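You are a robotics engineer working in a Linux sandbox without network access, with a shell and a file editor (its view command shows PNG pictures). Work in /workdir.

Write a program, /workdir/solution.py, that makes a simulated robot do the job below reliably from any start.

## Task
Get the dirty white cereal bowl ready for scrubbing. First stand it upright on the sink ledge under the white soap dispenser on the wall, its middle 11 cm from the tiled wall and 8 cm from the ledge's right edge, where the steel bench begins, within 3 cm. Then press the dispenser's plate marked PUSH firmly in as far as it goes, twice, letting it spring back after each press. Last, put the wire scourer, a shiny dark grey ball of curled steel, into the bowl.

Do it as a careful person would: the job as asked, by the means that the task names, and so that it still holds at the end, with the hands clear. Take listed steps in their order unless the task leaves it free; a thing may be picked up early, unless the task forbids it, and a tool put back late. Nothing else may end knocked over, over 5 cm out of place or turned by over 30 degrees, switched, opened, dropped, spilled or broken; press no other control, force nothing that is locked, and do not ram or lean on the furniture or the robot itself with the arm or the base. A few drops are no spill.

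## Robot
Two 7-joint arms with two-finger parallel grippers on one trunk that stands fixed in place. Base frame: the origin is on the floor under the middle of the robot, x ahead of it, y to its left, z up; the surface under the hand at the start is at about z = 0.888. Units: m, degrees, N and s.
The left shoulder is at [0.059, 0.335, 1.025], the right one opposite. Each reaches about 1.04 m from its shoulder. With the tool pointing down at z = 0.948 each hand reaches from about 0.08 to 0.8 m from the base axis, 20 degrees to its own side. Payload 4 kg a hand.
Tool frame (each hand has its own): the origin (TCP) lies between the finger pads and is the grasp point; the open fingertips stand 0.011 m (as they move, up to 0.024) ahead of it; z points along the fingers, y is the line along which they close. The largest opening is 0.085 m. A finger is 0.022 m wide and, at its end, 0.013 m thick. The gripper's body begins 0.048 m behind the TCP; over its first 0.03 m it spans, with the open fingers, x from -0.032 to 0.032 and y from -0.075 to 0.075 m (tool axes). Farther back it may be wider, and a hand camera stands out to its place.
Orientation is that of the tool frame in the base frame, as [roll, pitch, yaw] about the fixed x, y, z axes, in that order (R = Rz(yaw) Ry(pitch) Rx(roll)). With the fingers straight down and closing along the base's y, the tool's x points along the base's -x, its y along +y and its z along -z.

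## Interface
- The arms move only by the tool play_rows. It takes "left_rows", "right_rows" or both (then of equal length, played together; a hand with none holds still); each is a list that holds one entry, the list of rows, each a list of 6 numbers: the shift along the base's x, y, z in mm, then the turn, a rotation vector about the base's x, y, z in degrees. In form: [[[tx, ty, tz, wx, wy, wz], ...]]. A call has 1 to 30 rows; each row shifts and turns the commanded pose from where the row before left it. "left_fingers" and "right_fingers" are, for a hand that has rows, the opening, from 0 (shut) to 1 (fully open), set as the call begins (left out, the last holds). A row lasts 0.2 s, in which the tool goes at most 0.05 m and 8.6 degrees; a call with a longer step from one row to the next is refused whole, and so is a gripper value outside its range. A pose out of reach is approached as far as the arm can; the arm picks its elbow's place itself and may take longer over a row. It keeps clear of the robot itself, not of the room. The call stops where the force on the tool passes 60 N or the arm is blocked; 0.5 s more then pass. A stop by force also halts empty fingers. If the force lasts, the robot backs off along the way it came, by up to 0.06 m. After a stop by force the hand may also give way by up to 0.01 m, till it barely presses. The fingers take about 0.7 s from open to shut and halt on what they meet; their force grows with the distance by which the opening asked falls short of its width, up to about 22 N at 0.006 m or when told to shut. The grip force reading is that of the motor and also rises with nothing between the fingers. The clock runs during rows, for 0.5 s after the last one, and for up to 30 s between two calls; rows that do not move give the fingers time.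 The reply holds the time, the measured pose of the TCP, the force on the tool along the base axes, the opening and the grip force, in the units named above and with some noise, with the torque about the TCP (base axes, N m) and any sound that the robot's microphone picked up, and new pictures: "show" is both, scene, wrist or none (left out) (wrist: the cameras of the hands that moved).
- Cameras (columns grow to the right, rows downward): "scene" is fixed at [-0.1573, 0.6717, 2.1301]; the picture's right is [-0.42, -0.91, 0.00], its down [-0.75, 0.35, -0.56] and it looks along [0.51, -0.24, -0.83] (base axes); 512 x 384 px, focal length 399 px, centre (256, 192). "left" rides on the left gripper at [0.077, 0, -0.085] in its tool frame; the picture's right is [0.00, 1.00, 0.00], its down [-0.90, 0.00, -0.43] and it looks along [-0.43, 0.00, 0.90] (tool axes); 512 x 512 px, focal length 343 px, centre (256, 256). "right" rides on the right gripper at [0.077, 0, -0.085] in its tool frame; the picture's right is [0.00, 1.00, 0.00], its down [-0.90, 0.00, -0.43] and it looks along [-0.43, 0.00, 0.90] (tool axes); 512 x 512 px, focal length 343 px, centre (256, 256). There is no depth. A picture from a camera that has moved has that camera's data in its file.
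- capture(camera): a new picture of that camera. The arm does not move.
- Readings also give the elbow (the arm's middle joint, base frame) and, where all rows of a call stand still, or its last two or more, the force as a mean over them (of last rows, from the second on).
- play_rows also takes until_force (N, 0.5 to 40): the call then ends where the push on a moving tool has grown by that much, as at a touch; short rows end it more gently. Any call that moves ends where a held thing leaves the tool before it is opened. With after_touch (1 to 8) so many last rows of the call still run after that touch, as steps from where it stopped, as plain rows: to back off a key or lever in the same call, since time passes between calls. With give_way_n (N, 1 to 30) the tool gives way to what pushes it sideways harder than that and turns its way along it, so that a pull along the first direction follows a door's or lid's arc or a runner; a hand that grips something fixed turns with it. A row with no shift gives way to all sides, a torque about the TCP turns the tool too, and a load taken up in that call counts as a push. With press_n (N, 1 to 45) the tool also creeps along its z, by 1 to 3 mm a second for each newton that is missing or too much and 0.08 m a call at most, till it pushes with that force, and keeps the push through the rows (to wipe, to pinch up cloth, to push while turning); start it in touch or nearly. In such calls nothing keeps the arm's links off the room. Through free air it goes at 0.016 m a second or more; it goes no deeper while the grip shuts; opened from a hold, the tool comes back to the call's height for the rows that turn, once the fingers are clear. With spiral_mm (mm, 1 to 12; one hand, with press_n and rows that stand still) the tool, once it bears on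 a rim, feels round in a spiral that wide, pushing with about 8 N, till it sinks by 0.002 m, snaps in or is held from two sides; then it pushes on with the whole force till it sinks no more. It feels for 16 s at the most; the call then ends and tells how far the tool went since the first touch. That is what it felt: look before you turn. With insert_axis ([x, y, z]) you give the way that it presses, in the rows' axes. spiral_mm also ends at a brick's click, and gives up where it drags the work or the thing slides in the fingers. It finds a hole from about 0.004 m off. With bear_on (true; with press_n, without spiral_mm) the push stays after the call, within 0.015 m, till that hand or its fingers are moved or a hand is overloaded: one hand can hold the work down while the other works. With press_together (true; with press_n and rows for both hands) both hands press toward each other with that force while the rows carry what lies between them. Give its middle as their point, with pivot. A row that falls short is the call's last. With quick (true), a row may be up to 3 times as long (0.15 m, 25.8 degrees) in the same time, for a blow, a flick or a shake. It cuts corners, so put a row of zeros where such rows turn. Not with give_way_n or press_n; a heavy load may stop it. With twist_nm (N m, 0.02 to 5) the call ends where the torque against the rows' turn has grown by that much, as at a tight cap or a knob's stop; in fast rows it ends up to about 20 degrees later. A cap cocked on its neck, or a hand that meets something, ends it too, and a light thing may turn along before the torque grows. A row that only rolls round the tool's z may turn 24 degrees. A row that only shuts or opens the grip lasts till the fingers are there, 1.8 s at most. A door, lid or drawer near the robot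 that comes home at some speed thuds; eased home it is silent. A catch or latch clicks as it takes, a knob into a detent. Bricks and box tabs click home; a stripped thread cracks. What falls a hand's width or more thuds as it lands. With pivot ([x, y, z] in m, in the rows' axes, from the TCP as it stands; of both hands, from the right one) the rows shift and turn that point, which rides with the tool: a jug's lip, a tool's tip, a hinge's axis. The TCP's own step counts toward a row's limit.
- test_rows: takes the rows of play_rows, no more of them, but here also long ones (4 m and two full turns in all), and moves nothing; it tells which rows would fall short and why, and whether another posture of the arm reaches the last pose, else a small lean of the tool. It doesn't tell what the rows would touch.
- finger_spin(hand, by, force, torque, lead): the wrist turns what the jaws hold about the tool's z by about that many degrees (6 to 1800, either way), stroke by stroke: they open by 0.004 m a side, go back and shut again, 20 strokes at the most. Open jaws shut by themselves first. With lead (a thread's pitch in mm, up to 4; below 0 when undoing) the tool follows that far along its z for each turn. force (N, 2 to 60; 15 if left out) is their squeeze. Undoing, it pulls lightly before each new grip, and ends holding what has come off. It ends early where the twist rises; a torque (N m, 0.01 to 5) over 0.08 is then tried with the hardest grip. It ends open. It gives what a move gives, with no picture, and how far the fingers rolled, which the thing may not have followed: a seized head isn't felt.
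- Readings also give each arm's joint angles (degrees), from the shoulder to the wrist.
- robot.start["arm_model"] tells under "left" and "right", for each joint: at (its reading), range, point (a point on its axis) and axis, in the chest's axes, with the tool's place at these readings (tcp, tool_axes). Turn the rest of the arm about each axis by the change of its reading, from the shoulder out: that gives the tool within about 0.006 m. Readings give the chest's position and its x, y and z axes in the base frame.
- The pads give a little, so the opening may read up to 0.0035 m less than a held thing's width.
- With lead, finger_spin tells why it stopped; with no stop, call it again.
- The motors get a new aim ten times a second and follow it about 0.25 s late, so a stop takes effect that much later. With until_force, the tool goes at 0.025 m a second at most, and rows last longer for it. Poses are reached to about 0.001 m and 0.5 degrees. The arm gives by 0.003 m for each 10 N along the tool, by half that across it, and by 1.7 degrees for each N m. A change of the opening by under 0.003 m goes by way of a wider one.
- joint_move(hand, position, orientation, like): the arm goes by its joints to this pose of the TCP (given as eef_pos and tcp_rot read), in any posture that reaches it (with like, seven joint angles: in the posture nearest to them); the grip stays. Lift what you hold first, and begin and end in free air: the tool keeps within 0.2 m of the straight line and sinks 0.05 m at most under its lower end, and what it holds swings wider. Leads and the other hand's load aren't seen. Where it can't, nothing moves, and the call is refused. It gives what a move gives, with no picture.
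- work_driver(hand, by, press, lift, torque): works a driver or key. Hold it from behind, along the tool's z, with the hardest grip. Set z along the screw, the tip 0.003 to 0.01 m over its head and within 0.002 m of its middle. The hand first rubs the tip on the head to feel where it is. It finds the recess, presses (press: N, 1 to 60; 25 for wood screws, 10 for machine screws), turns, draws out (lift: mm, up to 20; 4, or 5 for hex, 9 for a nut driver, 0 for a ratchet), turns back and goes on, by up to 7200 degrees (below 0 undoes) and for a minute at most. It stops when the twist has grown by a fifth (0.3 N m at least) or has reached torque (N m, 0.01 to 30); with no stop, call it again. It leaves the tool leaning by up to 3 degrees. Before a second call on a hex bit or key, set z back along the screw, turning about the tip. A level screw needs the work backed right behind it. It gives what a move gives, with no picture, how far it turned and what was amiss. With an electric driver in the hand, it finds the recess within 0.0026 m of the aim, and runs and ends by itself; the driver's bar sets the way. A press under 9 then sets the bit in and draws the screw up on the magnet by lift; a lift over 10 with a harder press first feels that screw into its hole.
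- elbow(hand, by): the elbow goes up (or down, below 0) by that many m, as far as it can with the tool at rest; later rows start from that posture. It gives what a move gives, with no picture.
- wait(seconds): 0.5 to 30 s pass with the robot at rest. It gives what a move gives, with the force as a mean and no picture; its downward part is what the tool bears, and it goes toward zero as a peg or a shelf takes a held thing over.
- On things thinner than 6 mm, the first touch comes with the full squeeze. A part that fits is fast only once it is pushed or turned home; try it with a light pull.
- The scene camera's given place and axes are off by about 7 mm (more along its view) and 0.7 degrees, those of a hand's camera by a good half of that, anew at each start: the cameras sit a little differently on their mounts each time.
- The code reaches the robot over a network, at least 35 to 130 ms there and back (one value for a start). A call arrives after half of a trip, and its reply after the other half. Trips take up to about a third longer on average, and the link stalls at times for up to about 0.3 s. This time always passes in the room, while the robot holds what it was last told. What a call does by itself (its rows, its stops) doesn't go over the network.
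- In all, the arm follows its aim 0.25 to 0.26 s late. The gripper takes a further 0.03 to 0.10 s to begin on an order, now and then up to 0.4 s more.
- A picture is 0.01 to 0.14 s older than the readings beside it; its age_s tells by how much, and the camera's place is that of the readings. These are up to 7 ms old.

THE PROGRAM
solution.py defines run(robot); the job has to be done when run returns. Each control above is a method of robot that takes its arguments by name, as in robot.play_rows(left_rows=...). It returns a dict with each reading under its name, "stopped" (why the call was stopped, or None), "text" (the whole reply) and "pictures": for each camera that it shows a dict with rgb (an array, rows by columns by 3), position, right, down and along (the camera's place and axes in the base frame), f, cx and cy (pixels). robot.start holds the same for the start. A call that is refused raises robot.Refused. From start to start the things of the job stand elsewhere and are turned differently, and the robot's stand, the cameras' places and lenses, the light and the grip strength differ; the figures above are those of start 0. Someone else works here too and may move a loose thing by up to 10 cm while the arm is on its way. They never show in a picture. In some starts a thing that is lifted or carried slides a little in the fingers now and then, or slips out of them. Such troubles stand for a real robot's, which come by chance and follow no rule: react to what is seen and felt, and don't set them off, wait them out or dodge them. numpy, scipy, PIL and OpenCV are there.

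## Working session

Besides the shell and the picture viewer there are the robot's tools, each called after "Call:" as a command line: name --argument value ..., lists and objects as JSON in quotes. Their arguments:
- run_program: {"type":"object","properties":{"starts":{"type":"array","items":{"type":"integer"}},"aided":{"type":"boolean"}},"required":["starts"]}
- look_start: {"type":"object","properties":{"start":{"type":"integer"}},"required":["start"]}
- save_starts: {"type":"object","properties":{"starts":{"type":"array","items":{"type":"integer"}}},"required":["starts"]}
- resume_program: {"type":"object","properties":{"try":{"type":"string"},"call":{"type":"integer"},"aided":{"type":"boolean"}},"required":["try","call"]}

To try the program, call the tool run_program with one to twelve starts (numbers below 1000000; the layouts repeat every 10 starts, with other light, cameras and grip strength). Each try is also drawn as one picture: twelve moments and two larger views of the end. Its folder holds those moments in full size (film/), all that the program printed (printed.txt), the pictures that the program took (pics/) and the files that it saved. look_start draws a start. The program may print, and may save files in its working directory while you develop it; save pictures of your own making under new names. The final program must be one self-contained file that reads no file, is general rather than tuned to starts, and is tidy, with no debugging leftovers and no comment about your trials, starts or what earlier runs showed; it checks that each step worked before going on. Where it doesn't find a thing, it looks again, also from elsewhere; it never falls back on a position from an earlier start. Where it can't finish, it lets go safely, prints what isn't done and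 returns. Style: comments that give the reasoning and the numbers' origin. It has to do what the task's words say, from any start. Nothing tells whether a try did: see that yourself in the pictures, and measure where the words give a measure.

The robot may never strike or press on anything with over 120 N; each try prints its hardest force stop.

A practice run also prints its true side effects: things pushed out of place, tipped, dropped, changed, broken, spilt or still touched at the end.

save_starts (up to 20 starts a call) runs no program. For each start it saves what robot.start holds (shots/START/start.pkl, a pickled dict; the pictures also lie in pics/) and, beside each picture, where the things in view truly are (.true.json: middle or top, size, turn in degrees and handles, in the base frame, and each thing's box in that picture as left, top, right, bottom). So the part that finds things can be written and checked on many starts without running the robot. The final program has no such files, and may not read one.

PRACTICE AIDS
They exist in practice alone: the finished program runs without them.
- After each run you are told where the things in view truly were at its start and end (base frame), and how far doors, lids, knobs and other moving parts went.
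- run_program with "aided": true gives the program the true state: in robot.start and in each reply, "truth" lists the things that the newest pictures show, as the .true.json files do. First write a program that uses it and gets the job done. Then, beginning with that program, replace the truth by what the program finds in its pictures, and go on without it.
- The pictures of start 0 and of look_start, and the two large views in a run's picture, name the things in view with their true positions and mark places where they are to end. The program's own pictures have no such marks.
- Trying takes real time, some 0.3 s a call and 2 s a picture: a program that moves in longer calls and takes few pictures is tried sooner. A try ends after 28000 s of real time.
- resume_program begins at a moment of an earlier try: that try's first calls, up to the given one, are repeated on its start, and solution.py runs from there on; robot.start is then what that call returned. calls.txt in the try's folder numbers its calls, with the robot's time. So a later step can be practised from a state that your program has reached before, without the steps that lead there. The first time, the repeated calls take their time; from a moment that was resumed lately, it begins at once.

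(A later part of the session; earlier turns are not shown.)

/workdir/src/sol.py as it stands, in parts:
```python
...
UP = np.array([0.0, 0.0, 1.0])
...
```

Call:
run_program --starts '[50,51,52,53,54,55,56,57]' --aided true

```text
start 50: the program ran to its end; ended at 241 s after 111 calls; force stops 0; side effects: none; picture: runs/017_start50/film.png
truly, at the start (base frame, m): cereal bowl middle [0.38, 0.395, 0.914], turned -90.0 degrees; sink ledge top [0.54, 0.395, 0.88], turned -90.0 degrees; dish soap dispenser push pad middle [0.802, 0.36, 1.172], slid to -0.0 (shut 0.0, open 0.012); wire scourer middle [0.77, 1.032, 0.905]; dish brush middle [0.528, -0.33, 0.908], turned 86.0 degrees; teaspoon middle [0.48, -0.435, 0.895], turned -88.0 degrees; ramekin middle [0.595, -0.1, 0.935], turned -90.0 degrees; sponge middle [0.69, -0.25, 0.904]; spoon middle [0.48, 0.02, 0.897], turned -86.0 degrees; dinner plate middle [0.71, -0.48, 0.9], turned -90.0 degrees
truly, at the end (base frame, m): cereal bowl middle [0.798, 0.372, 0.914], turned -61.0 degrees; sink ledge top [0.54, 0.395, 0.88], turned -90.0 degrees; dish soap dispenser push pad middle [0.802, 0.36, 1.172], slid to -0.0 (shut 0.0, open 0.012); wire scourer middle [0.797, 0.376, 0.916]; dish brush middle [0.528, -0.33, 0.908], turned 86.0 degrees; teaspoon middle [0.48, -0.435, 0.895], turned -88.0 degrees; mug middle [0.595, 0.16, 0.959], turned 60.0 degrees; spray trigger middle [0.834, 0.583, 1.112], turned to -0.0 degrees (shut 0.0, open 20.0); spray head middle [0.83, 0.607, 1.023], turned -80.0 degrees; ramekin middle [0.595, -0.1, 0.935], turned -90.0 degrees; sponge middle [0.69, -0.25, 0.904]; tap lever middle [0.75, 0.688, 0.979], turned to 0.0 degrees (shut 0.0, open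 38.0); spray bottle middle [0.826, 0.628, 0.998], turned -80.0 degrees; spoon middle [0.48, 0.02, 0.897], turned -86.0 degrees; tap spout middle [0.729, 0.77, 1.199], turned to 0.0 degrees (shut -55.0, open 55.0); dinner plate middle [0.71, -0.48, 0.9], turned -90.0 degrees
truly, parts that move: dish soap dispenser push pad slides from 0 (shut) to 12 (open) mm: -0 at the start, -0 to 12 on the way, -0 at the end; spray trigger turns from 0 (shut) to 20 (open) degrees: -0 at the start, -0 to -0 on the way, -0 at the end; tap spout turns from -55 (shut) to 55 (open) degrees: 0 at the start, 0 to 0 on the way, 0 at the end; tap lever turns from 0 (shut) to 38 (open) degrees: 0 at the start, 0 to 0 on the way, 0 at the end; tap heat knob turns from 0 (shut) to 60 (open) degrees: -0 at the start, -0 to -0 on the way, -0 at the end; cream cleaner flip lid turns from 0 (shut) to 165 (open) degrees: 150 at the start, 150 to 150 on the way, 150 at the end
Hitch: the bowl is no longer where it was.
Hitch: dropped at A.
lies at [0.419 0.719 0.618]
Done.
cpu 27 sim 241.1

start 51: the program ran to its end; ended at 214 s after 100 calls; force stops 0; side effects: none; picture: runs/017_start51/film.png
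truly, at the start (base frame, m): cereal bowl middle [0.348, 0.353, 0.914], turned -178.0 degrees; sink ledge top [0.54, 0.345, 0.88], turned -90.0 degrees; dish soap dispenser push pad middle [0.802, 0.31, 1.172], slid to -0.0 (shut 0.0, open 0.012); wire scourer middle [0.77, 0.982, 0.905]; dish brush middle [0.528, -0.38, 0.908], turned 86.0 degrees; teaspoon middle [0.48, -0.485, 0.895], turned -88.0 degrees; ramekin middle [0.595, -0.15, 0.935], turned -90.0 degrees; spoon middle [0.48, -0.03, 0.897], turned -86.0 degrees; sponge middle [0.69, -0.3, 0.904]
truly, at the end (base frame, m): cereal bowl middle [0.789, 0.32, 0.914], turned -129.0 degrees; sink ledge top [0.54, 0.345, 0.88], turned -90.0 degrees; dish soap dispenser push pad middle [0.802, 0.31, 1.172], slid to -0.0 (shut 0.0, open 0.012); wire scourer middle [0.796, 0.314, 0.916]; dish brush middle [0.528, -0.38, 0.908], turned 86.0 degrees; teaspoon middle [0.48, -0.485, 0.895], turned -88.0 degrees; mug middle [0.595, 0.11, 0.959], turned 60.0 degrees; ramekin middle [0.595, -0.15, 0.935], turned -90.0 degrees; spray trigger middle [0.834, 0.533, 1.112], turned to -0.0 degrees (shut 0.0, open 20.0); spray head middle [0.83, 0.557, 1.023], turned -80.0 degrees; spoon middle [0.48, -0.03, 0.897], turned -86.0 degrees; sponge middle [0.69, -0.3, 0.904]; tap lever middle [0.75, 0.638, 0.979], turned to 0.0 degrees (shut 0.0, open 38.0); spray bottle middle [0.826, 0.578, 0.998], turned -80.0 degrees; tap spout middle [0.729, 0.72, 1.199], turned to 0.0 degrees (shut -55.0, open 55.0); dish rack middle [0.675, -0.01, 0.951], turned -90.0 degrees
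truly, parts that move: dish soap dispenser push pad slides from 0 (shut) to 12 (open) mm: -0 at the start, -0 to 12 on the way, -0 at the end; spray trigger turns from 0 (shut) to 20 (open) degrees: -0 at the start, -0 to -0 on the way, -0 at the end; tap spout turns from -55 (shut) to 55 (open) degrees: 0 at the start, 0 to 0 on the way, 0 at the end; tap lever turns from 0 (shut) to 38 (open) degrees: 0 at the start, 0 to 0 on the way, 0 at the end; tap heat knob turns from 0 (shut) to 60 (open) degrees: -0 at the start, -0 to -0 on the way, -0 at the end; cream cleaner flip lid turns from 0 (shut) to 165 (open) degrees: 150 at the start, 150 to 150 on the way, 150 at the end
Hitch: dropped at B.
lies at [0.46  0.504 0.618]
Done.
cpu 24 sim 214.4

start 52: the program ran to its end; ended at 205 s after 102 calls; force stops 0; side effects: none; picture: runs/017_start52/film.png
truly, at the start (base frame, m): cereal bowl middle [0.355, 0.273, 0.914], turned 179.0 degrees; sink ledge top [0.59, 0.295, 0.88], turned -90.0 degrees; dish soap dispenser push pad middle [0.852, 0.26, 1.172], slid to -0.0 (shut 0.0, open 0.012); wire scourer middle [0.82, 0.932, 0.905]; dish brush middle [0.578, -0.43, 0.908], turned 86.0 degrees; teaspoon middle [0.53, -0.535, 0.895], turned -88.0 degrees; spoon middle [0.53, -0.08, 0.897], turned -86.0 degrees; ramekin middle [0.645, -0.2, 0.935], turned -90.0 degrees; sponge middle [0.74, -0.35, 0.904]
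truly, at the end (base frame, m): cereal bowl middle [0.839, 0.274, 0.914], turned -121.0 degrees; sink ledge top [0.59, 0.295, 0.88], turned -90.0 degrees; dish soap dispenser push pad middle [0.852, 0.26, 1.172], slid to -0.0 (shut 0.0, open 0.012); wire scourer middle [0.847, 0.274, 0.916]; dish brush middle [0.578, -0.43, 0.908], turned 86.0 degrees; mug middle [0.645, 0.06, 0.959], turned 60.0 degrees; spray trigger middle [0.884, 0.483, 1.112], turned to -0.0 degrees (shut 0.0, open 20.0); teaspoon middle [0.53, -0.535, 0.895], turned -88.0 degrees; spoon middle [0.53, -0.08, 0.897], turned -86.0 degrees; ramekin middle [0.645, -0.2, 0.935], turned -90.0 degrees; spray head middle [0.88, 0.507, 1.023], turned -80.0 degrees; tap lever middle [0.8, 0.588, 0.979], turned to 0.0 degrees (shut 0.0, open 38.0); spray bottle middle [0.876, 0.528, 0.998], turned -80.0 degrees; tap spout middle [0.779, 0.67, 1.199], turned to 0.0 degrees (shut -55.0, open 55.0); sponge middle [0.74, -0.35, 0.904]; dish rack middle [0.725, -0.06, 0.951], turned -90.0 degrees
truly, parts that move: dish soap dispenser push pad slides from 0 (shut) to 12 (open) mm: -0 at the start, -0 to 12 on the way, -0 at the end; spray trigger turns from 0 (shut) to 20 (open) degrees: -0 at the start, -0 to -0 on the way, -0 at the end; tap spout turns from -55 (shut) to 55 (open) degrees: 0 at the start, 0 to 0 on the way, 0 at the end; tap lever turns from 0 (shut) to 38 (open) degrees: 0 at the start, 0 to 0 on the way, 0 at the end; tap heat knob turns from 0 (shut) to 60 (open) degrees: -0 at the start, -0 to -0 on the way, -0 at the end; cream cleaner flip lid turns from 0 (shut) to 165 (open) degrees: 150 at the start, 150 to 150 on the way, 150 at the end
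Hitch: dropped at C.
lies at [0.445 0.41  0.616]
Done.
cpu 26 sim 205.1

start 53: the program ran to its end; ended at 215 s after 109 calls; force stops 0; side effects: none; picture: runs/017_start53/film.png
truly, at the start (base frame, m): cereal bowl middle [0.356, 0.345, 0.914], turned -90.0 degrees; sink ledge top [0.54, 0.345, 0.88], turned -90.0 degrees; dish soap dispenser push pad middle [0.802, 0.31, 1.172], slid to -0.0 (shut 0.0, open 0.012); wire scourer middle [0.77, 0.982, 0.905]; dish brush middle [0.528, -0.38, 0.908], turned 86.0 degrees; teaspoon middle [0.48, -0.485, 0.895], turned -88.0 degrees; ramekin middle [0.595, -0.15, 0.935], turned -90.0 degrees; spoon middle [0.48, -0.03, 0.897], turned -86.0 degrees; sponge middle [0.69, -0.3, 0.904]
truly, at the end (base frame, m): cereal bowl middle [0.79, 0.324, 0.914], turned -68.0 degrees; sink ledge top [0.54, 0.345, 0.88], turned -90.0 degrees; dish soap dispenser push pad middle [0.802, 0.31, 1.172], slid to -0.0 (shut 0.0, open 0.012); wire scourer middle [0.794, 0.323, 0.916]; dish brush middle [0.528, -0.38, 0.908], turned 86.0 degrees; teaspoon middle [0.48, -0.485, 0.895], turned -88.0 degrees; mug middle [0.595, 0.11, 0.959], turned 60.0 degrees; ramekin middle [0.595, -0.15, 0.935], turned -90.0 degrees; spray trigger middle [0.834, 0.533, 1.112], turned to -0.0 degrees (shut 0.0, open 20.0); spray head middle [0.83, 0.557, 1.023], turned -80.0 degrees; spoon middle [0.48, -0.03, 0.897], turned -86.0 degrees; sponge middle [0.69, -0.3, 0.904]; tap lever middle [0.75, 0.638, 0.979], turned to 0.0 degrees (shut 0.0, open 38.0); spray bottle middle [0.826, 0.578, 0.998], turned -80.0 degrees; tap spout middle [0.729, 0.72, 1.199], turned to 0.0 degrees (shut -55.0, open 55.0); dish rack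 middle [0.675, -0.01, 0.951], turned -90.0 degrees
truly, parts that move: dish soap dispenser push pad slides from 0 (shut) to 12 (open) mm: -0 at the start, -0 to 12 on the way, -0 at the end; spray trigger turns from 0 (shut) to 20 (open) degrees: -0 at the start, -0 to -0 on the way, -0 at the end; tap spout turns from -55 (shut) to 55 (open) degrees: 0 at the start, 0 to 0 on the way, 0 at the end; tap lever turns from 0 (shut) to 38 (open) degrees: 0 at the start, 0 to 0 on the way, 0 at the end; tap heat knob turns from 0 (shut) to 60 (open) degrees: -0 at the start, -0 to -0 on the way, -0 at the end; cream cleaner flip lid turns from 0 (shut) to 165 (open) degrees: 150 at the start, 150 to 150 on the way, 150 at the end
Hitch: the bowl is no longer where it was.
Hitch: dropped at D.
lies at [0.259 0.406 0.619]
Done.
cpu 26 sim 214.9

start 54: the program ran to its end; ended at 218 s after 106 calls; force stops 0; side effects: none; picture: runs/017_start54/film.png
truly, at the start (base frame, m): cereal bowl middle [0.371, 0.345, 0.914], turned -90.0 degrees; sink ledge top [0.54, 0.345, 0.88], turned -90.0 degrees; dish soap dispenser push pad middle [0.802, 0.31, 1.172], slid to -0.0 (shut 0.0, open 0.012); wire scourer middle [0.77, 0.982, 0.905]; dish brush middle [0.528, -0.38, 0.908], turned 86.0 degrees; teaspoon middle [0.48, -0.485, 0.895], turned -88.0 degrees; ramekin middle [0.595, -0.15, 0.935], turned -90.0 degrees; spoon middle [0.48, -0.03, 0.897], turned -86.0 degrees; sponge middle [0.69, -0.3, 0.904]
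truly, at the end (base frame, m): cereal bowl middle [0.795, 0.321, 0.914], turned -40.0 degrees; sink ledge top [0.54, 0.345, 0.88], turned -90.0 degrees; dish soap dispenser push pad middle [0.802, 0.31, 1.172], slid to -0.0 (shut 0.0, open 0.012); wire scourer middle [0.787, 0.319, 0.916]; dish brush middle [0.528, -0.38, 0.908], turned 86.0 degrees; teaspoon middle [0.48, -0.485, 0.895], turned -88.0 degrees; mug middle [0.595, 0.11, 0.959], turned 60.0 degrees; ramekin middle [0.595, -0.15, 0.935], turned -90.0 degrees; spray trigger middle [0.834, 0.533, 1.112], turned to -0.0 degrees (shut 0.0, open 20.0); spray head middle [0.83, 0.557, 1.023], turned -80.0 degrees; spoon middle [0.48, -0.03, 0.897], turned -86.0 degrees; sponge middle [0.69, -0.3, 0.904]; tap lever middle [0.75, 0.638, 0.979], turned to 0.0 degrees (shut 0.0, open 38.0); spray bottle middle [0.826, 0.578, 0.998], turned -80.0 degrees; tap spout middle [0.729, 0.72, 1.199], turned to 0.0 degrees (shut -55.0, open 55.0); dish rack middle [0.675, -0.01, 0.951], turned -90.0 degrees
truly, parts that move: dish soap dispenser push pad slides from 0 (shut) to 12 (open) mm: -0 at the start, -0 to 12 on the way, -0 at the end; spray trigger turns from 0 (shut) to 20 (open) degrees: -0 at the start, -0 to -0 on the way, -0 at the end; tap spout turns from -55 (shut) to 55 (open) degrees: 0 at the start, 0 to 0 on the way, 0 at the end; tap lever turns from 0 (shut) to 38 (open) degrees: 0 at the start, 0 to 0 on the way, 0 at the end; tap heat knob turns from 0 (shut) to 60 (open) degrees: -0 at the start, -0 to -0 on the way, -0 at the end; cream cleaner flip lid turns from 0 (shut) to 165 (open) degrees: 150 at the start, 150 to 150 on the way, 150 at the end
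Hitch: dropped at E.
lies at [0.308 0.074 0.903]
Done.
cpu 30 sim 217.6

start 55: the program ran to its end; ended at 395 s after 177 calls; force stops 0; side effects: none; picture: runs/017_start55/film.png
truly, at the start (base frame, m): cereal bowl middle [0.4, 0.345, 0.914], turned -90.0 degrees; sink ledge top [0.59, 0.345, 0.88], turned -90.0 degrees; dish soap dispenser push pad middle [0.852, 0.31, 1.172], slid to -0.0 (shut 0.0, open 0.012); wire scourer middle [0.82, 0.982, 0.905]; dish brush middle [0.578, -0.38, 0.908], turned 86.0 degrees; teaspoon middle [0.53, -0.485, 0.895], turned -88.0 degrees; ramekin middle [0.645, -0.15, 0.935], turned -90.0 degrees; spoon middle [0.53, -0.03, 0.897], turned -86.0 degrees; sponge middle [0.74, -0.3, 0.904]
truly, at the end (base frame, m): cereal bowl middle [0.839, 0.321, 0.914], turned -49.0 degrees; sink ledge top [0.59, 0.345, 0.88], turned -90.0 degrees; dish soap dispenser push pad middle [0.852, 0.31, 1.172], slid to -0.0 (shut 0.0, open 0.012); wire scourer middle [0.663, 0.244, 0.908]; mug middle [0.66, 0.102, 0.959], turned 58.0 degrees; dish brush middle [0.578, -0.38, 0.908], turned 86.0 degrees; teaspoon middle [0.53, -0.485, 0.895], turned -88.0 degrees; spoon middle [0.53, -0.03, 0.897], turned -86.0 degrees; dish rack middle [0.737, -0.02, 0.951], turned -92.0 degrees; ramekin middle [0.652, -0.157, 0.935], turned -92.0 degrees; sponge middle [0.74, -0.3, 0.904]; spray trigger middle [0.884, 0.533, 1.112], turned to -0.0 degrees (shut 0.0, open 20.0)
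truly, parts that move: dish soap dispenser push pad slides from 0 (shut) to 12 (open) mm: -0 at the start, -0 to 12 on the way, -0 at the end; spray trigger turns from 0 (shut) to 20 (open) degrees: -0 at the start, -0 to -0 on the way, -0 at the end; tap spout turns from -55 (shut) to 55 (open) degrees: 0 at the start, 0 to 0 on the way, 0 at the end; tap lever turns from 0 (shut) to 38 (open) degrees: 0 at the start, 0 to 0 on the way, 0 at the end; tap heat knob turns from 0 (shut) to 60 (open) degrees: -0 at the start, -0 to -0 on the way, -0 at the end; cream cleaner flip lid turns from 0 (shut) to 165 (open) degrees: 150 at the start, 150 to 150 on the way, 150 at the end
Hitch: dropped at F.
lies at [0.285 0.005 0.908]
Hitch: a finger met something beside the scourer.
Hitch: a finger met something beside the scourer.
Hitch: a finger met something beside the scourer.
Hitch: a finger met something beside the scourer.
Hitch: a finger met something beside the scourer.
Stopped: 6 attempts failed. Not done: the scourer into the bowl; the last check of the bowl's place.
cpu 71 sim 394.6

start 56: the program ran to its end; ended at 228 s after 108 calls; force stops 0; side effects: none; picture: runs/017_start56/film.png
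truly, at the start (base frame, m): cereal bowl middle [0.437, 0.345, 0.914], turned 178.0 degrees; dish soap dispenser push pad middle [0.802, 0.31, 1.172], slid to -0.0 (shut 0.0, open 0.012); wire scourer middle [0.77, 0.982, 0.905]; dish brush middle [0.528, -0.38, 0.908], turned 86.0 degrees; teaspoon middle [0.48, -0.485, 0.895], turned -88.0 degrees; ramekin middle [0.595, -0.15, 0.935], turned -90.0 degrees; spoon middle [0.48, -0.03, 0.897], turned -86.0 degrees; sponge middle [0.69, -0.3, 0.904]
truly, at the end (base frame, m): cereal bowl middle [0.791, 0.322, 0.914], turned -154.0 degrees; sink ledge top [0.54, 0.345, 0.88], turned -90.0 degrees; dish soap dispenser push pad middle [0.802, 0.31, 1.172], slid to -0.0 (shut 0.0, open 0.012); wire scourer middle [0.791, 0.306, 0.918]; dish brush middle [0.528, -0.38, 0.908], turned 86.0 degrees; teaspoon middle [0.48, -0.485, 0.895], turned -88.0 degrees; mug middle [0.595, 0.11, 0.959], turned 60.0 degrees; ramekin middle [0.595, -0.15, 0.935], turned -90.0 degrees; spray trigger middle [0.834, 0.533, 1.112], turned to -0.0 degrees (shut 0.0, open 20.0); spray head middle [0.83, 0.557, 1.023], turned -80.0 degrees; spoon middle [0.48, -0.03, 0.897], turned -86.0 degrees; sponge middle [0.69, -0.3, 0.904]; tap lever middle [0.75, 0.638, 0.979], turned to 0.0 degrees (shut 0.0, open 38.0); spray bottle middle [0.826, 0.578, 0.998], turned -80.0 degrees; tap spout middle [0.729, 0.72, 1.199], turned to 0.0 degrees (shut -55.0, open 55.0); dish rack middle [0.675, -0.01, 0.951], turned -90.0 degrees
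truly, parts that move: dish soap dispenser push pad slides from 0 (shut) to 12 (open) mm: -0 at the start, -0 to 12 on the way, -0 at the end; spray trigger turns from 0 (shut) to 20 (open) degrees: -0 at the start, -0 to -0 on the way, -0 at the end; tap spout turns from -55 (shut) to 55 (open) degrees: 0 at the start, 0 to 0 on the way, 0 at the end; tap lever turns from 0 (shut) to 38 (open) degrees: 0 at the start, 0 to 0 on the way, 0 at the end; tap heat knob turns from 0 (shut) to 60 (open) degrees: -0 at the start, -0 to -0 on the way, -0 at the end; cream cleaner flip lid turns from 0 (shut) to 165 (open) degrees: 150 at the start, 150 to 150 on the way, 150 at the end
Hitch: dropped at G.
lies at [0.556 0.013 0.91 ]
Done.
cpu 31 sim 227.5

start 57: the program did not end by itself; ended at 127 s after 55 calls; force stops 0; side effects: the physics blew up; tall cupboard is still touched; blue cloth is still touched; wrapper wad is still touched; picture: runs/017_start57/film.png
truly, at the start (base frame, m): cereal bowl middle [0.545, 0.345, 0.914], turned -90.0 degrees; sink ledge top [0.54, 0.345, 0.88], turned -90.0 degrees; dish soap dispenser push pad middle [0.802, 0.31, 1.172], slid to -0.0 (shut 0.0, open 0.012); wire scourer middle [0.77, 0.982, 0.905]; dish brush middle [0.528, -0.38, 0.908], turned 86.0 degrees; teaspoon middle [0.48, -0.485, 0.895], turned -88.0 degrees; ramekin middle [0.595, -0.15, 0.935], turned -90.0 degrees; spoon middle [0.48, -0.03, 0.897], turned -86.0 degrees; sponge middle [0.69, -0.3, 0.904]
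truly, parts that move: dish soap dispenser push pad slides from 0 (shut) to 12 (open) mm: -0 at the start, -0 to 12 on the way, -0 at the end; spray trigger turns from 0 (shut) to 20 (open) degrees: -0 at the start, -0 to -0 on the way, -0 at the end; tap spout turns from -55 (shut) to 55 (open) degrees: 0 at the start, 0 to 0 on the way, 0 at the end; tap lever turns from 0 (shut) to 38 (open) degrees: 0 at the start, 0 to 0 on the way, 0 at the end; tap heat knob turns from 0 (shut) to 60 (open) degrees: -0 at the start, -0 to -0 on the way, -0 at the end; cream cleaner flip lid turns from 0 (shut) to 165 (open) degrees: 150 at the start, 150 to 150 on the way, 150 at the end
Hitch: stopped in row 1: the simulation cannot go on.
```

```bash
cd /workdir && ls runs/017_start57 runs/017_start57/film runs/017_start57/pics; tail -14 runs/017_start57/calls.txt | cut -c1-420; echo; tail -14 runs/017_start57/moves.txt 2>/dev/null | cut -c1-260; cat runs/017_start57/notes.txt 2>/dev/null | tail -8
```

```text
runs/017_start57:
calls.txt
film
film.png
pics
printed.txt
solution.py

runs/017_start57/film:
00_0s.png
01_13s.png
02_27s.png
03_38s.png
04_52s.png
05_57s.png
06_70s.png
07_76s.png
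08_89s.png
09_103s.png
10_109s.png
11_123s.png

runs/017_start57/pics:
000_left.json
000_left.png
000_right.json
000_right.png
000_scene.json
000_scene.png
004_left.json
004_left.png
007_left.json
007_left.png
010_left.json
010_left.png
012_left.json
012_left.png
015_left.json
015_left.png
028_left.json
028_left.png
057_left.json
057_left.png
061_left.json
061_left.png
064_left.json
064_left.png
067_left.json
067_left.png
42 99.0 s play_rows
43 99.8 s play_rows
44 103.1 s play_rows
45 107.3 s play_rows
46 108.9 s play_rows
47 113.5 s play_rows
48 114.3 s play_rows
49 116.8 s play_rows
50 117.7 s play_rows
51 120.0 s play_rows
52 123.2 s play_rows
53 124.5 s play_rows
54 125.5 s play_rows
55 126.5 s play_rows
```

View /workdir/runs/017_start57/film.png

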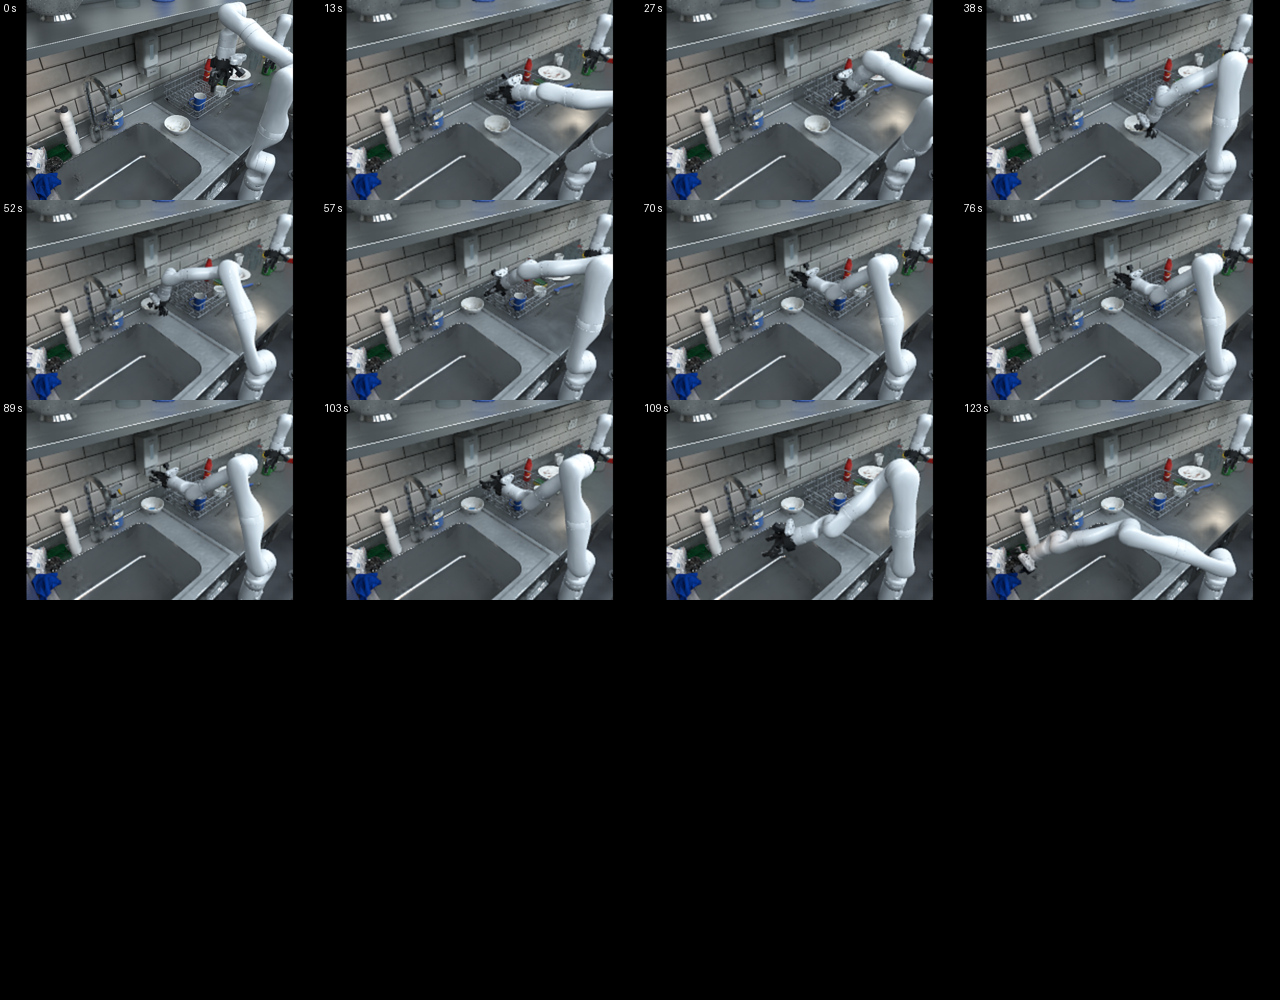

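```bash
cd /workdir && python3 - <<'EOF'
import cv2,numpy as np
d='runs/017_start57/'
ims=[cv2.imread(d+'pics/064_left.png'),cv2.imread(d+'pics/067_left.png')]
f=cv2.imread(d+'film/11_123s.png'); print(f.shape)
h,w=f.shape[:2]; c=f[int(h*.55):,:int(w*.34)]; ims.append(cv2.resize(c,(int(512*c.shape[1]/c.shape[0]),512),interpolation=cv2.INTER_CUBIC))
cv2.imwrite('tmp/m.png',np.hstack(ims))
EOF
cat runs/017_start57/pics/067_left.json | head -c 900; echo; grep -n "left_f" runs/017_start56/moves.txt | sed -n 14,34p | cut -c1-200
```

```text
(400, 640, 3)
{"position": [0.6332, 0.9694, 1.0113], "right": [0.5942, 0.183, 0.7832], "down": [0.2052, -0.9761, 0.0722], "along": [0.7777, 0.1178, -0.6175], "f": 342.6, "cx": 256.0, "cy": 256.0, "age_s": 0.108}
53:118.8 n2 {'left_f': 0.7} p[0.761, 0.9781, 0.9095] F[0.2, 0.6, 0.2] op0.0605 q[-40, 71, 16, 32, -32, 25, -56] 
54:119.9 n2 {'left_f': 0.61} p[0.7603, 0.977, 0.911] F[0.0, -0.4, 0.5] op0.051 q[-40, 71, 16, 33, -32, 25, -56] 
55:120.9 n2 {'left_f': 0.52} p[0.759, 0.9752, 0.9167] F[-1.1, -0.7, 0.3] op0.0436 q[-40, 70, 16, 34, -32, 25, -56] 
56:121.9 n2 {'left_f': 0.42} p[0.7556, 0.9729, 0.9207] F[-0.5, -0.4, -0.2] op0.0348 q[-40, 69, 15, 36, -32, 24, -55] 
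58:124.9 n1 {'left_f': 0.25} p[0.7355, 0.9565, 0.9406] F[-0.2, -0.2, -0.1] op0.0232 q[-40, 62, 12, 46, -32, 20, -51] 
59:126.6 n1 {'left_f': 0.12} p[0.7355, 0.9565, 0.9405] F[0.4, 0.5, 0.4] op0.0153 q[-40, 62, 12, 46, -32, 20, -51] 
60:128.3 n3 {'left_f': 0.0} p[0.7355, 0.9565, 0.9405] F[-0.2, -0.3, -0.1] op0.013 q[-40, 62, 12, 46, -32, 20, -51] 
64:137.5 n3 {'left_f': 0.94} p[0.6916, 0.3221, 1.0615] F[0.1, -0.1, 0.1] op0.0802 q[7, 19, 8, 96, -4, 24, 2] 
65:139.6 n3 {'left_f': 0.0} p[0.6916, 0.3222, 1.0616] F[0.0, 0.3, 0.5] op0.0 q[7, 19, 8, 96, -4, 24, 2] 
66:141.4 n3 {'left_f': 0.92} p[0.6916, 0.3223, 1.0616] F[-0.2, 0.5, -0.1] op0.078 q[7, 19, 8, 96, -4, 24, 2] 
67:142.6 n3 {'left_f': 1} p[0.6207, 0.3199, 1.116] F[0.4, 0.2, -0.7] op0.0849 q[10, 6, 9, 104, 0, 25, -1] 
70:150.1 n14 {'left_f': 1} p[0.4976, 0.7265, 1.0575] F[1.0, -1.0, -0.3] op0.0849 q[-11, 16, 39, 125, 26, -24, -30] 
72:156.0 n5 {'left_f': 1} p[0.4988, 0.6552, 1.0406] F[0.8, -0.5, -0.1] op0.0849 q[-26, 11, 20, 110, 140, -26, -130] 
74:160.1 n4 {'left_f': 1} p[0.4173, 0.6562, 1.0818] F[0.1, 0.7, 1.0] op0.0849 q[-19, 15, 35, 87, 164, -68, -148] 
79:176.3 n3 {'left_f': 1} p[0.5995, 0.3362, 1.1168] F[0.3, 0.3, 0.3] op0.0849 q[20, 3, 22, 107, 174, -25, -174] 
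81:183.2 n5 {'left_f': 1} p[0.4568, 0.3367, 1.1476] F[-1.2, 0.2, -0.1] op0.0849 q[99, 28, 138, 110, 137, -67, -133] 
83:187.7 n6 {'left_f': 0.94} p[0.3301, 0.2443, 1.0383] F[0.5, -0.2, 1.0] op0.08 q[102, 32, 123, 115, 151, -81, -133] 
85:191.2 n3 {'left_f': 0.94} p[0.3468, 0.2474, 0.9675] F[0.4, 0.7, 0.2] op0.08 q[92, 31, 109, 123, 145, -68, -129] 
89:198.7 n2 {'left_f': 0.85} p[0.3426, 0.2473, 0.9108] F[0.0, 0.9, 0.9] op0.072 q[86, 32, 99, 131, 138, -57, -124] 
90:199.7 n2 {'left_f': 0.74} p[0.3417, 0.2482, 0.9126] F[0.1, 0.8, -0.2] op0.0623 q[85, 32, 99, 131, 138, -58, -124] 
91:200.7 n2 {'left_f': 0.63} p[0.3402, 0.2486, 0.9175] F[0.4, 0.7, -0.8] op0.0537 q[87, 32, 101, 130, 139, -58, -125] 
```

View /workdir/tmp/m.png

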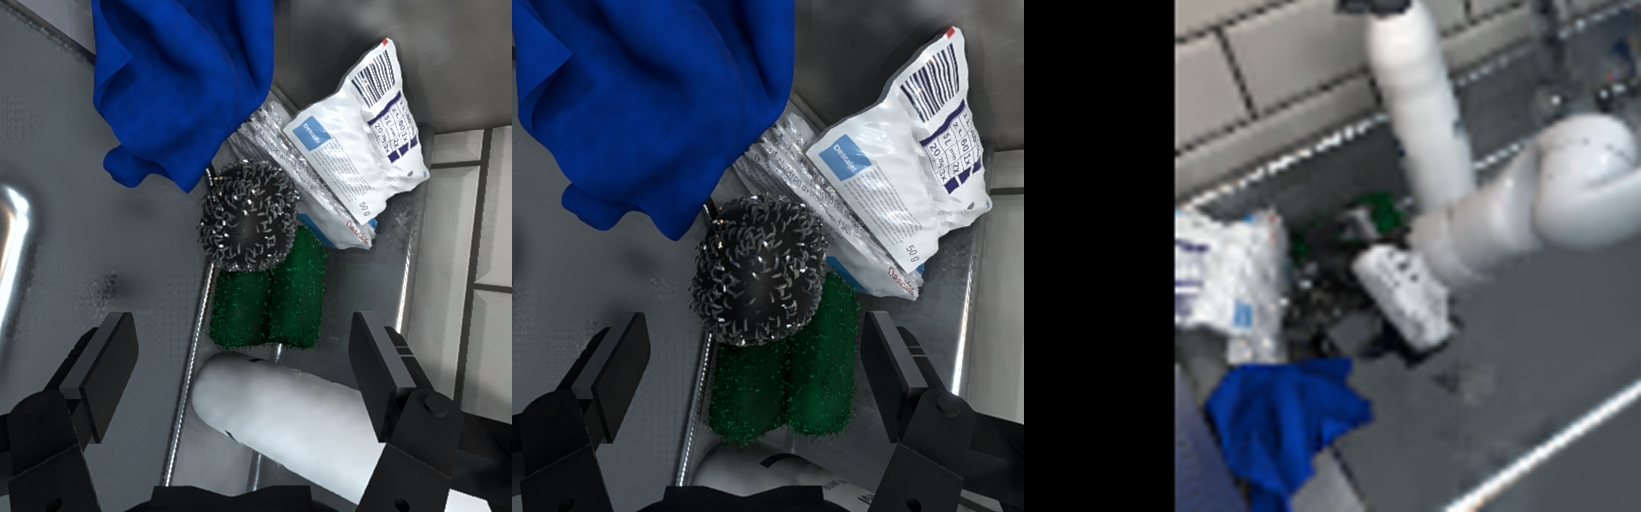

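```bash
cd /workdir
cat > solution.py <<'EOF'
import numpy as np, cv2
def show(r,tag):
    T={}
    for t in r.get('truth',[]):
        if any(k in t['name'] for k in('scour','wad','sachet','cloth')): print('  ',t['name'][:14],np.round(t['centre'],4).tolist(),np.round(t.get('size',[0]),3).tolist())
    print(tag,r['time_s'],r['left_eef_pos'],r['left_tcp_rot'],r['left_wrist_force'],r['left_opening'],r['left_grip_force'],r['stopped'])
def run(robot):
    show(robot.start,'start')
    r=robot.capture(camera='left'); show(r,'cap')
    r=robot.play_rows(left_rows=[[[-1.532,-1.286,2.5,0,0,0]]*2],left_fingers=.62*.058/.085,show='wrist'); show(r,'4')
EOF
```

```text
(no output)
```

Call:
resume_program --try "017_start57" --call 55 --aided true

```text
start 57: the program crashed; ended at 124 s after 1 calls; force stops 0; side effects: wire scourer is still touched; picture: runs/018_start57/film.png
truly, at the start (base frame, m): cereal bowl middle [0.545, 0.345, 0.914], turned -90.0 degrees; sink ledge top [0.54, 0.345, 0.88], turned -90.0 degrees; dish soap dispenser push pad middle [0.802, 0.31, 1.172], slid to -0.0 (shut 0.0, open 0.012); wire scourer middle [0.77, 0.982, 0.905]; dish brush middle [0.528, -0.38, 0.908], turned 86.0 degrees; teaspoon middle [0.48, -0.485, 0.895], turned -88.0 degrees; ramekin middle [0.595, -0.15, 0.935], turned -90.0 degrees; spoon middle [0.48, -0.03, 0.897], turned -86.0 degrees; sponge middle [0.69, -0.3, 0.904]
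truly, at the end (base frame, m): cereal bowl middle [0.794, 0.322, 0.914], turned -90.0 degrees; dish soap dispenser push pad middle [0.802, 0.31, 1.172], slid to -0.0 (shut 0.0, open 0.012); wire scourer middle [0.765, 0.98, 0.91]; scouring pad middle [0.811, 0.922, 0.894]; scouring pad middle [0.83, 0.944, 0.919]; wad of empty wrappers middle [0.82, 1.021, 0.912]; empty descaler sachet middle [0.813, 1.052, 0.961]; microfibre cloth middle [0.69, 1.052, 0.902]; cream cleaner bottle middle [0.811, 0.854, 1.028], turned -18.0 degrees; cream cleaner flip lid middle [0.799, 0.886, 1.166], turned to 150.0 degrees (shut 0.0, open 165.0); dish brush middle [0.528, -0.38, 0.908], turned 86.0 degrees; teaspoon middle [0.48, -0.485, 0.895], turned -88.0 degrees; tap heat knob middle [0.808, 0.664, 0.946], turned to -0.0 degrees (shut 0.0, open 60.0); tap lever middle [0.75, 0.638, 0.979], turned to 0.0 degrees (shut 0.0, open 38.0); ramekin middle [0.595, -0.15, 0.935], turned -90.0 degrees; spoon middle [0.48, -0.03, 0.897], turned -86.0 degrees
truly, parts that move: dish soap dispenser push pad slides from 0 (shut) to 12 (open) mm: -0 at the start, -0 to 12 on the way, -0 at the end; spray trigger turns from 0 (shut) to 20 (open) degrees: -0 at the start, -0 to -0 on the way, -0 at the end; tap spout turns from -55 (shut) to 55 (open) degrees: 0 at the start, 0 to 0 on the way, 0 at the end; tap lever turns from 0 (shut) to 38 (open) degrees: 0 at the start, 0 to 0 on the way, 0 at the end; tap heat knob turns from 0 (shut) to 60 (open) degrees: -0 at the start, -0 to -0 on the way, -0 at the end; cream cleaner flip lid turns from 0 (shut) to 165 (open) degrees: 150 at the start, 150 to 150 on the way, 150 at the end
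   wire scourer [0.766, 0.98, 0.91] [0]
   scouring pad [0.811, 0.922, 0.894] [0]
   scouring pad [0.83, 0.944, 0.919] [0]
   wad of empty w [0.82, 1.021, 0.912] [0]
   empty descaler [0.813, 1.052, 0.961] [0]
   microfibre clo [0.69, 1.052, 0.902] [0]
start 123.3 [0.7596, 0.9743, 0.9147] [127.1, -11.2, 122.3] [-1.4, 0.2, 0.5] 0.0443 2.1 None
   wire scourer [0.765, 0.98, 0.91] [0]
   scouring pad [0.811, 0.922, 0.894] [0]
   scouring pad [0.83, 0.944, 0.919] [0]
   wad of empty w [0.82, 1.021, 0.912] [0]
   empty descaler [0.813, 1.052, 0.961] [0]
   microfibre clo [0.69, 1.052, 0.902] [0]
Traceback (most recent call last):
  File "solution.py", line 9, in run
    r=robot.capture(camera='left'); show(r,'cap')
                                    ~~~~^^^^^^^^^
  File "solution.py", line 6, in show
    print(tag,r['time_s'],r['left_eef_pos'],r['left_tcp_rot'],r['left_wrist_force'],r['left_opening'],r['left_grip_force'],r['stopped'])
              ~^^^^^^^^^^
KeyError: 'time_s'
```

```bash
cd /workdir && cat > solution.py <<'EOF'
import numpy as np, cv2
def show(r,tag):
    s=''
    for t in r.get('truth',[]):
        if any(k in t['name'] for k in('scour','wad','sachet')): s+=' '+t['name'][:4]+str(np.round(np.array(t['centre'])*1000).astype(int).tolist()).replace(' ','')
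    print(tag,r['time_s'],r['left_eef_pos'],r['left_wrist_force'],r['left_opening'],r['left_grip_force'],r['stopped'],s)
def run(robot):
    show(robot.start,'start')
    r=robot.play_rows(left_rows=[[[-1.532,-1.286,2.5,0,0,0]]*2],left_fingers=.62*.058/.085,show='wrist'); show(r,'4')
    r=robot.play_rows(left_rows=[[[-19.15/6,-16.07/6,20/6,0,0,0]]*6],show='wrist'); show(r,'5')
EOF
```

```text
(no output)
```

Call:
resume_program --try "017_start57" --call 55 --aided true

```text
start 57: the program ran to its end; ended at 126 s after 2 calls; force stops 0; side effects: wire scourer is still touched; picture: runs/019_start57/film.png
truly, at the start (base frame, m): cereal bowl middle [0.545, 0.345, 0.914], turned -90.0 degrees; sink ledge top [0.54, 0.345, 0.88], turned -90.0 degrees; dish soap dispenser push pad middle [0.802, 0.31, 1.172], slid to -0.0 (shut 0.0, open 0.012); wire scourer middle [0.77, 0.982, 0.905]; dish brush middle [0.528, -0.38, 0.908], turned 86.0 degrees; teaspoon middle [0.48, -0.485, 0.895], turned -88.0 degrees; ramekin middle [0.595, -0.15, 0.935], turned -90.0 degrees; spoon middle [0.48, -0.03, 0.897], turned -86.0 degrees; sponge middle [0.69, -0.3, 0.904]
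truly, at the end (base frame, m): cereal bowl middle [0.794, 0.322, 0.914], turned -90.0 degrees; dish soap dispenser push pad middle [0.802, 0.31, 1.172], slid to -0.0 (shut 0.0, open 0.012); wire scourer middle [0.744, 0.963, 0.934]; scouring pad middle [0.812, 0.922, 0.894]; scouring pad middle [0.83, 0.944, 0.919]; wad of empty wrappers middle [0.82, 1.021, 0.912]; microfibre cloth middle [0.69, 1.052, 0.902]; empty descaler sachet middle [0.813, 1.052, 0.961]; cream cleaner bottle middle [0.811, 0.854, 1.028], turned -18.0 degrees; cream cleaner flip lid middle [0.799, 0.886, 1.166], turned to 150.0 degrees (shut 0.0, open 165.0); dish brush middle [0.528, -0.38, 0.908], turned 86.0 degrees; tap heat knob middle [0.808, 0.664, 0.946], turned to -0.0 degrees (shut 0.0, open 60.0); teaspoon middle [0.48, -0.485, 0.895], turned -88.0 degrees; tap lever middle [0.75, 0.638, 0.979], turned to 0.0 degrees (shut 0.0, open 38.0); tap spout middle [0.729, 0.72, 1.199], turned to 0.0 degrees (shut -55.0, open 55.0); ramekin middle [0.595, -0.15, 0.935], turned -90.0 degrees
truly, parts that move: dish soap dispenser push pad slides from 0 (shut) to 12 (open) mm: -0 at the start, -0 to -0 on the way, -0 at the end; cream cleaner flip lid turns from 0 (shut) to 165 (open) degrees: 150 at the start, 150 to 150 on the way, 150 at the end; tap heat knob turns from 0 (shut) to 60 (open) degrees: -0 at the start, -0 to -0 on the way, -0 at the end; tap lever turns from 0 (shut) to 38 (open) degrees: 0 at the start, 0 to 0 on the way, 0 at the end; tap spout turns from -55 (shut) to 55 (open) degrees: 0 at the start, 0 to 0 on the way, 0 at the end
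start 123.3 [0.7596, 0.9743, 0.9147] [-1.4, 0.2, 0.5] 0.0443 2.1 None  wire[766,980,910] scou[811,922,894] scou[830,944,919] wad [820,1021,912] empt[813,1052,961]
4 124.4 [0.7572, 0.9721, 0.9197] [0.5, -0.3, -0.7] 0.0358 3.1 None  wire[764,978,914] scou[830,944,919] scou[812,922,894] wad [820,1021,912] empt[813,1052,961]
5 126.4 [0.7374, 0.9569, 0.9399] [1.0, -0.3, -0.1] 0.0355 2.7 None  wire[744,963,934] scou[812,922,894] scou[830,944,919] wad [820,1021,912] empt[813,1052,961]
```

```bash
cd /workdir && cat > cyc.py <<'EOF'
import numpy as np
from scipy.spatial.transform import Rotation as Rot
def T(r,n): return next((np.array(t['centre']) for t in r.get('truth',[]) if n in t['name']),None)
def run(robot):
    r=robot.start; rng=np.random.default_rng(1)
    R=Rot.from_euler('xyz',r['left_tcp_rot'],degrees=True); z=R.apply([0,0,1]); back=-z*[1,1,0]; back/=np.linalg.norm(back); U=np.array([0,0,1.])
    b0=T(r,'wire sc'); off=np.array(r['left_eef_pos'])-b0; print('off',R.inv().apply(off).round(4))
    def P(rows,op):
        nonlocal r
        r=robot.play_rows(left_rows=[[list(map(float,x))+[0,0,0] for x in rows]],left_fingers=op/.085)
        if r['stopped'] and 'cannot go on' in r['stopped']: print('BLEW',k,op,flush=True); raise SystemExit
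    S=((1.03,0,0),(.9,1,2),(.76,2,5),(.62,4,5))
    for k in range(40):
        b=T(r,'wire sc')
        if b is None or np.linalg.norm(b-b0)>.03: print('lost',k,b); break
        d=(b+off+rng.normal(0,.0015,3)-np.array(r['left_eef_pos']))*1000; P([d/2]*2,.08)
        for s,a,u in S: P([(a*back+u*U)/2]*2,s*.058)
        e=(b0+[0,0,.001]-T(r,'wire sc'))*1000; P([e/3]*3,.62*.058); P([[0,0,0]]*2,.05); P([[0,0,0]]*2,.062); P([[0,0,0]]*2,.08)
        if k%8==0: print(k,r['time_s'],T(r,'wire sc'),T(r,'sachet'),flush=True)
    print('cycles',k+1)
EOF
cp cyc.py solution.py
```

```text
(no output)
```

Call:
resume_program --try "017_start57" --call 52 --aided true

```text
start 57: the program ran to its end; ended at 627 s after 360 calls; force stops 0; side effects: blue cloth was pushed out of place; picture: runs/020_start57/film.png
truly, at the start (base frame, m): cereal bowl middle [0.545, 0.345, 0.914], turned -90.0 degrees; sink ledge top [0.54, 0.345, 0.88], turned -90.0 degrees; dish soap dispenser push pad middle [0.802, 0.31, 1.172], slid to -0.0 (shut 0.0, open 0.012); wire scourer middle [0.77, 0.982, 0.905]; dish brush middle [0.528, -0.38, 0.908], turned 86.0 degrees; teaspoon middle [0.48, -0.485, 0.895], turned -88.0 degrees; ramekin middle [0.595, -0.15, 0.935], turned -90.0 degrees; spoon middle [0.48, -0.03, 0.897], turned -86.0 degrees; sponge middle [0.69, -0.3, 0.904]
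truly, at the end (base frame, m): cereal bowl middle [0.794, 0.322, 0.914], turned -90.0 degrees; sink ledge top [0.54, 0.345, 0.88], turned -90.0 degrees; dish soap dispenser push pad middle [0.802, 0.31, 1.172], slid to -0.0 (shut 0.0, open 0.012); wire scourer middle [0.768, 0.978, 0.905]; wad of empty wrappers middle [0.82, 1.022, 0.91]; scouring pad middle [0.848, 0.931, 0.918]; empty descaler sachet middle [0.81, 1.072, 0.921]; cream cleaner bottle middle [0.811, 0.854, 1.028], turned -18.0 degrees; cream cleaner flip lid middle [0.799, 0.886, 1.166], turned to 150.0 degrees (shut 0.0, open 165.0); dish brush middle [0.528, -0.38, 0.908], turned 86.0 degrees; teaspoon middle [0.48, -0.485, 0.895], turned -88.0 degrees; tap heat knob middle [0.808, 0.664, 0.946], turned to -0.0 degrees (shut 0.0, open 60.0); microfibre cloth middle [0.656, 0.929, 0.617]; tap lever middle [0.75, 0.638, 0.979], turned to 0.0 degrees (shut 0.0, open 38.0); ramekin middle [0.595, -0.15, 0.935], turned -90.0 degrees; sink plug middle [0.627, 0.895, 0.596], turned -28.0 degrees
truly, parts that move: dish soap dispenser push pad slides from 0 (shut) to 12 (open) mm: -0 at the start, -0 to 12 on the way, -0 at the end; spray trigger turns from 0 (shut) to 20 (open) degrees: -0 at the start, -0 to -0 on the way, -0 at the end; tap spout turns from -55 (shut) to 55 (open) degrees: 0 at the start, 0 to 0 on the way, 0 at the end; tap lever turns from 0 (shut) to 38 (open) degrees: 0 at the start, 0 to 0 on the way, 0 at the end; tap heat knob turns from 0 (shut) to 60 (open) degrees: -0 at the start, -0 to -0 on the way, -0 at the end; cream cleaner flip lid turns from 0 (shut) to 165 (open) degrees: 150 at the start, 150 to 150 on the way, 150 at the end
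off [ 0.0017 -0.0039 -0.0089]
0 131.6 [0.758 0.976 0.904] [0.814 1.071 0.92 ]
8 236.7 [0.763 0.98  0.904] [0.814 1.072 0.92 ]
16 339.8 [0.769 0.982 0.905] [0.815 1.073 0.921]
24 446.3 [0.766 0.981 0.908] [0.814 1.071 0.92 ]
32 545.2 [0.768 0.98  0.905] [0.811 1.072 0.921]
cycles 40
```

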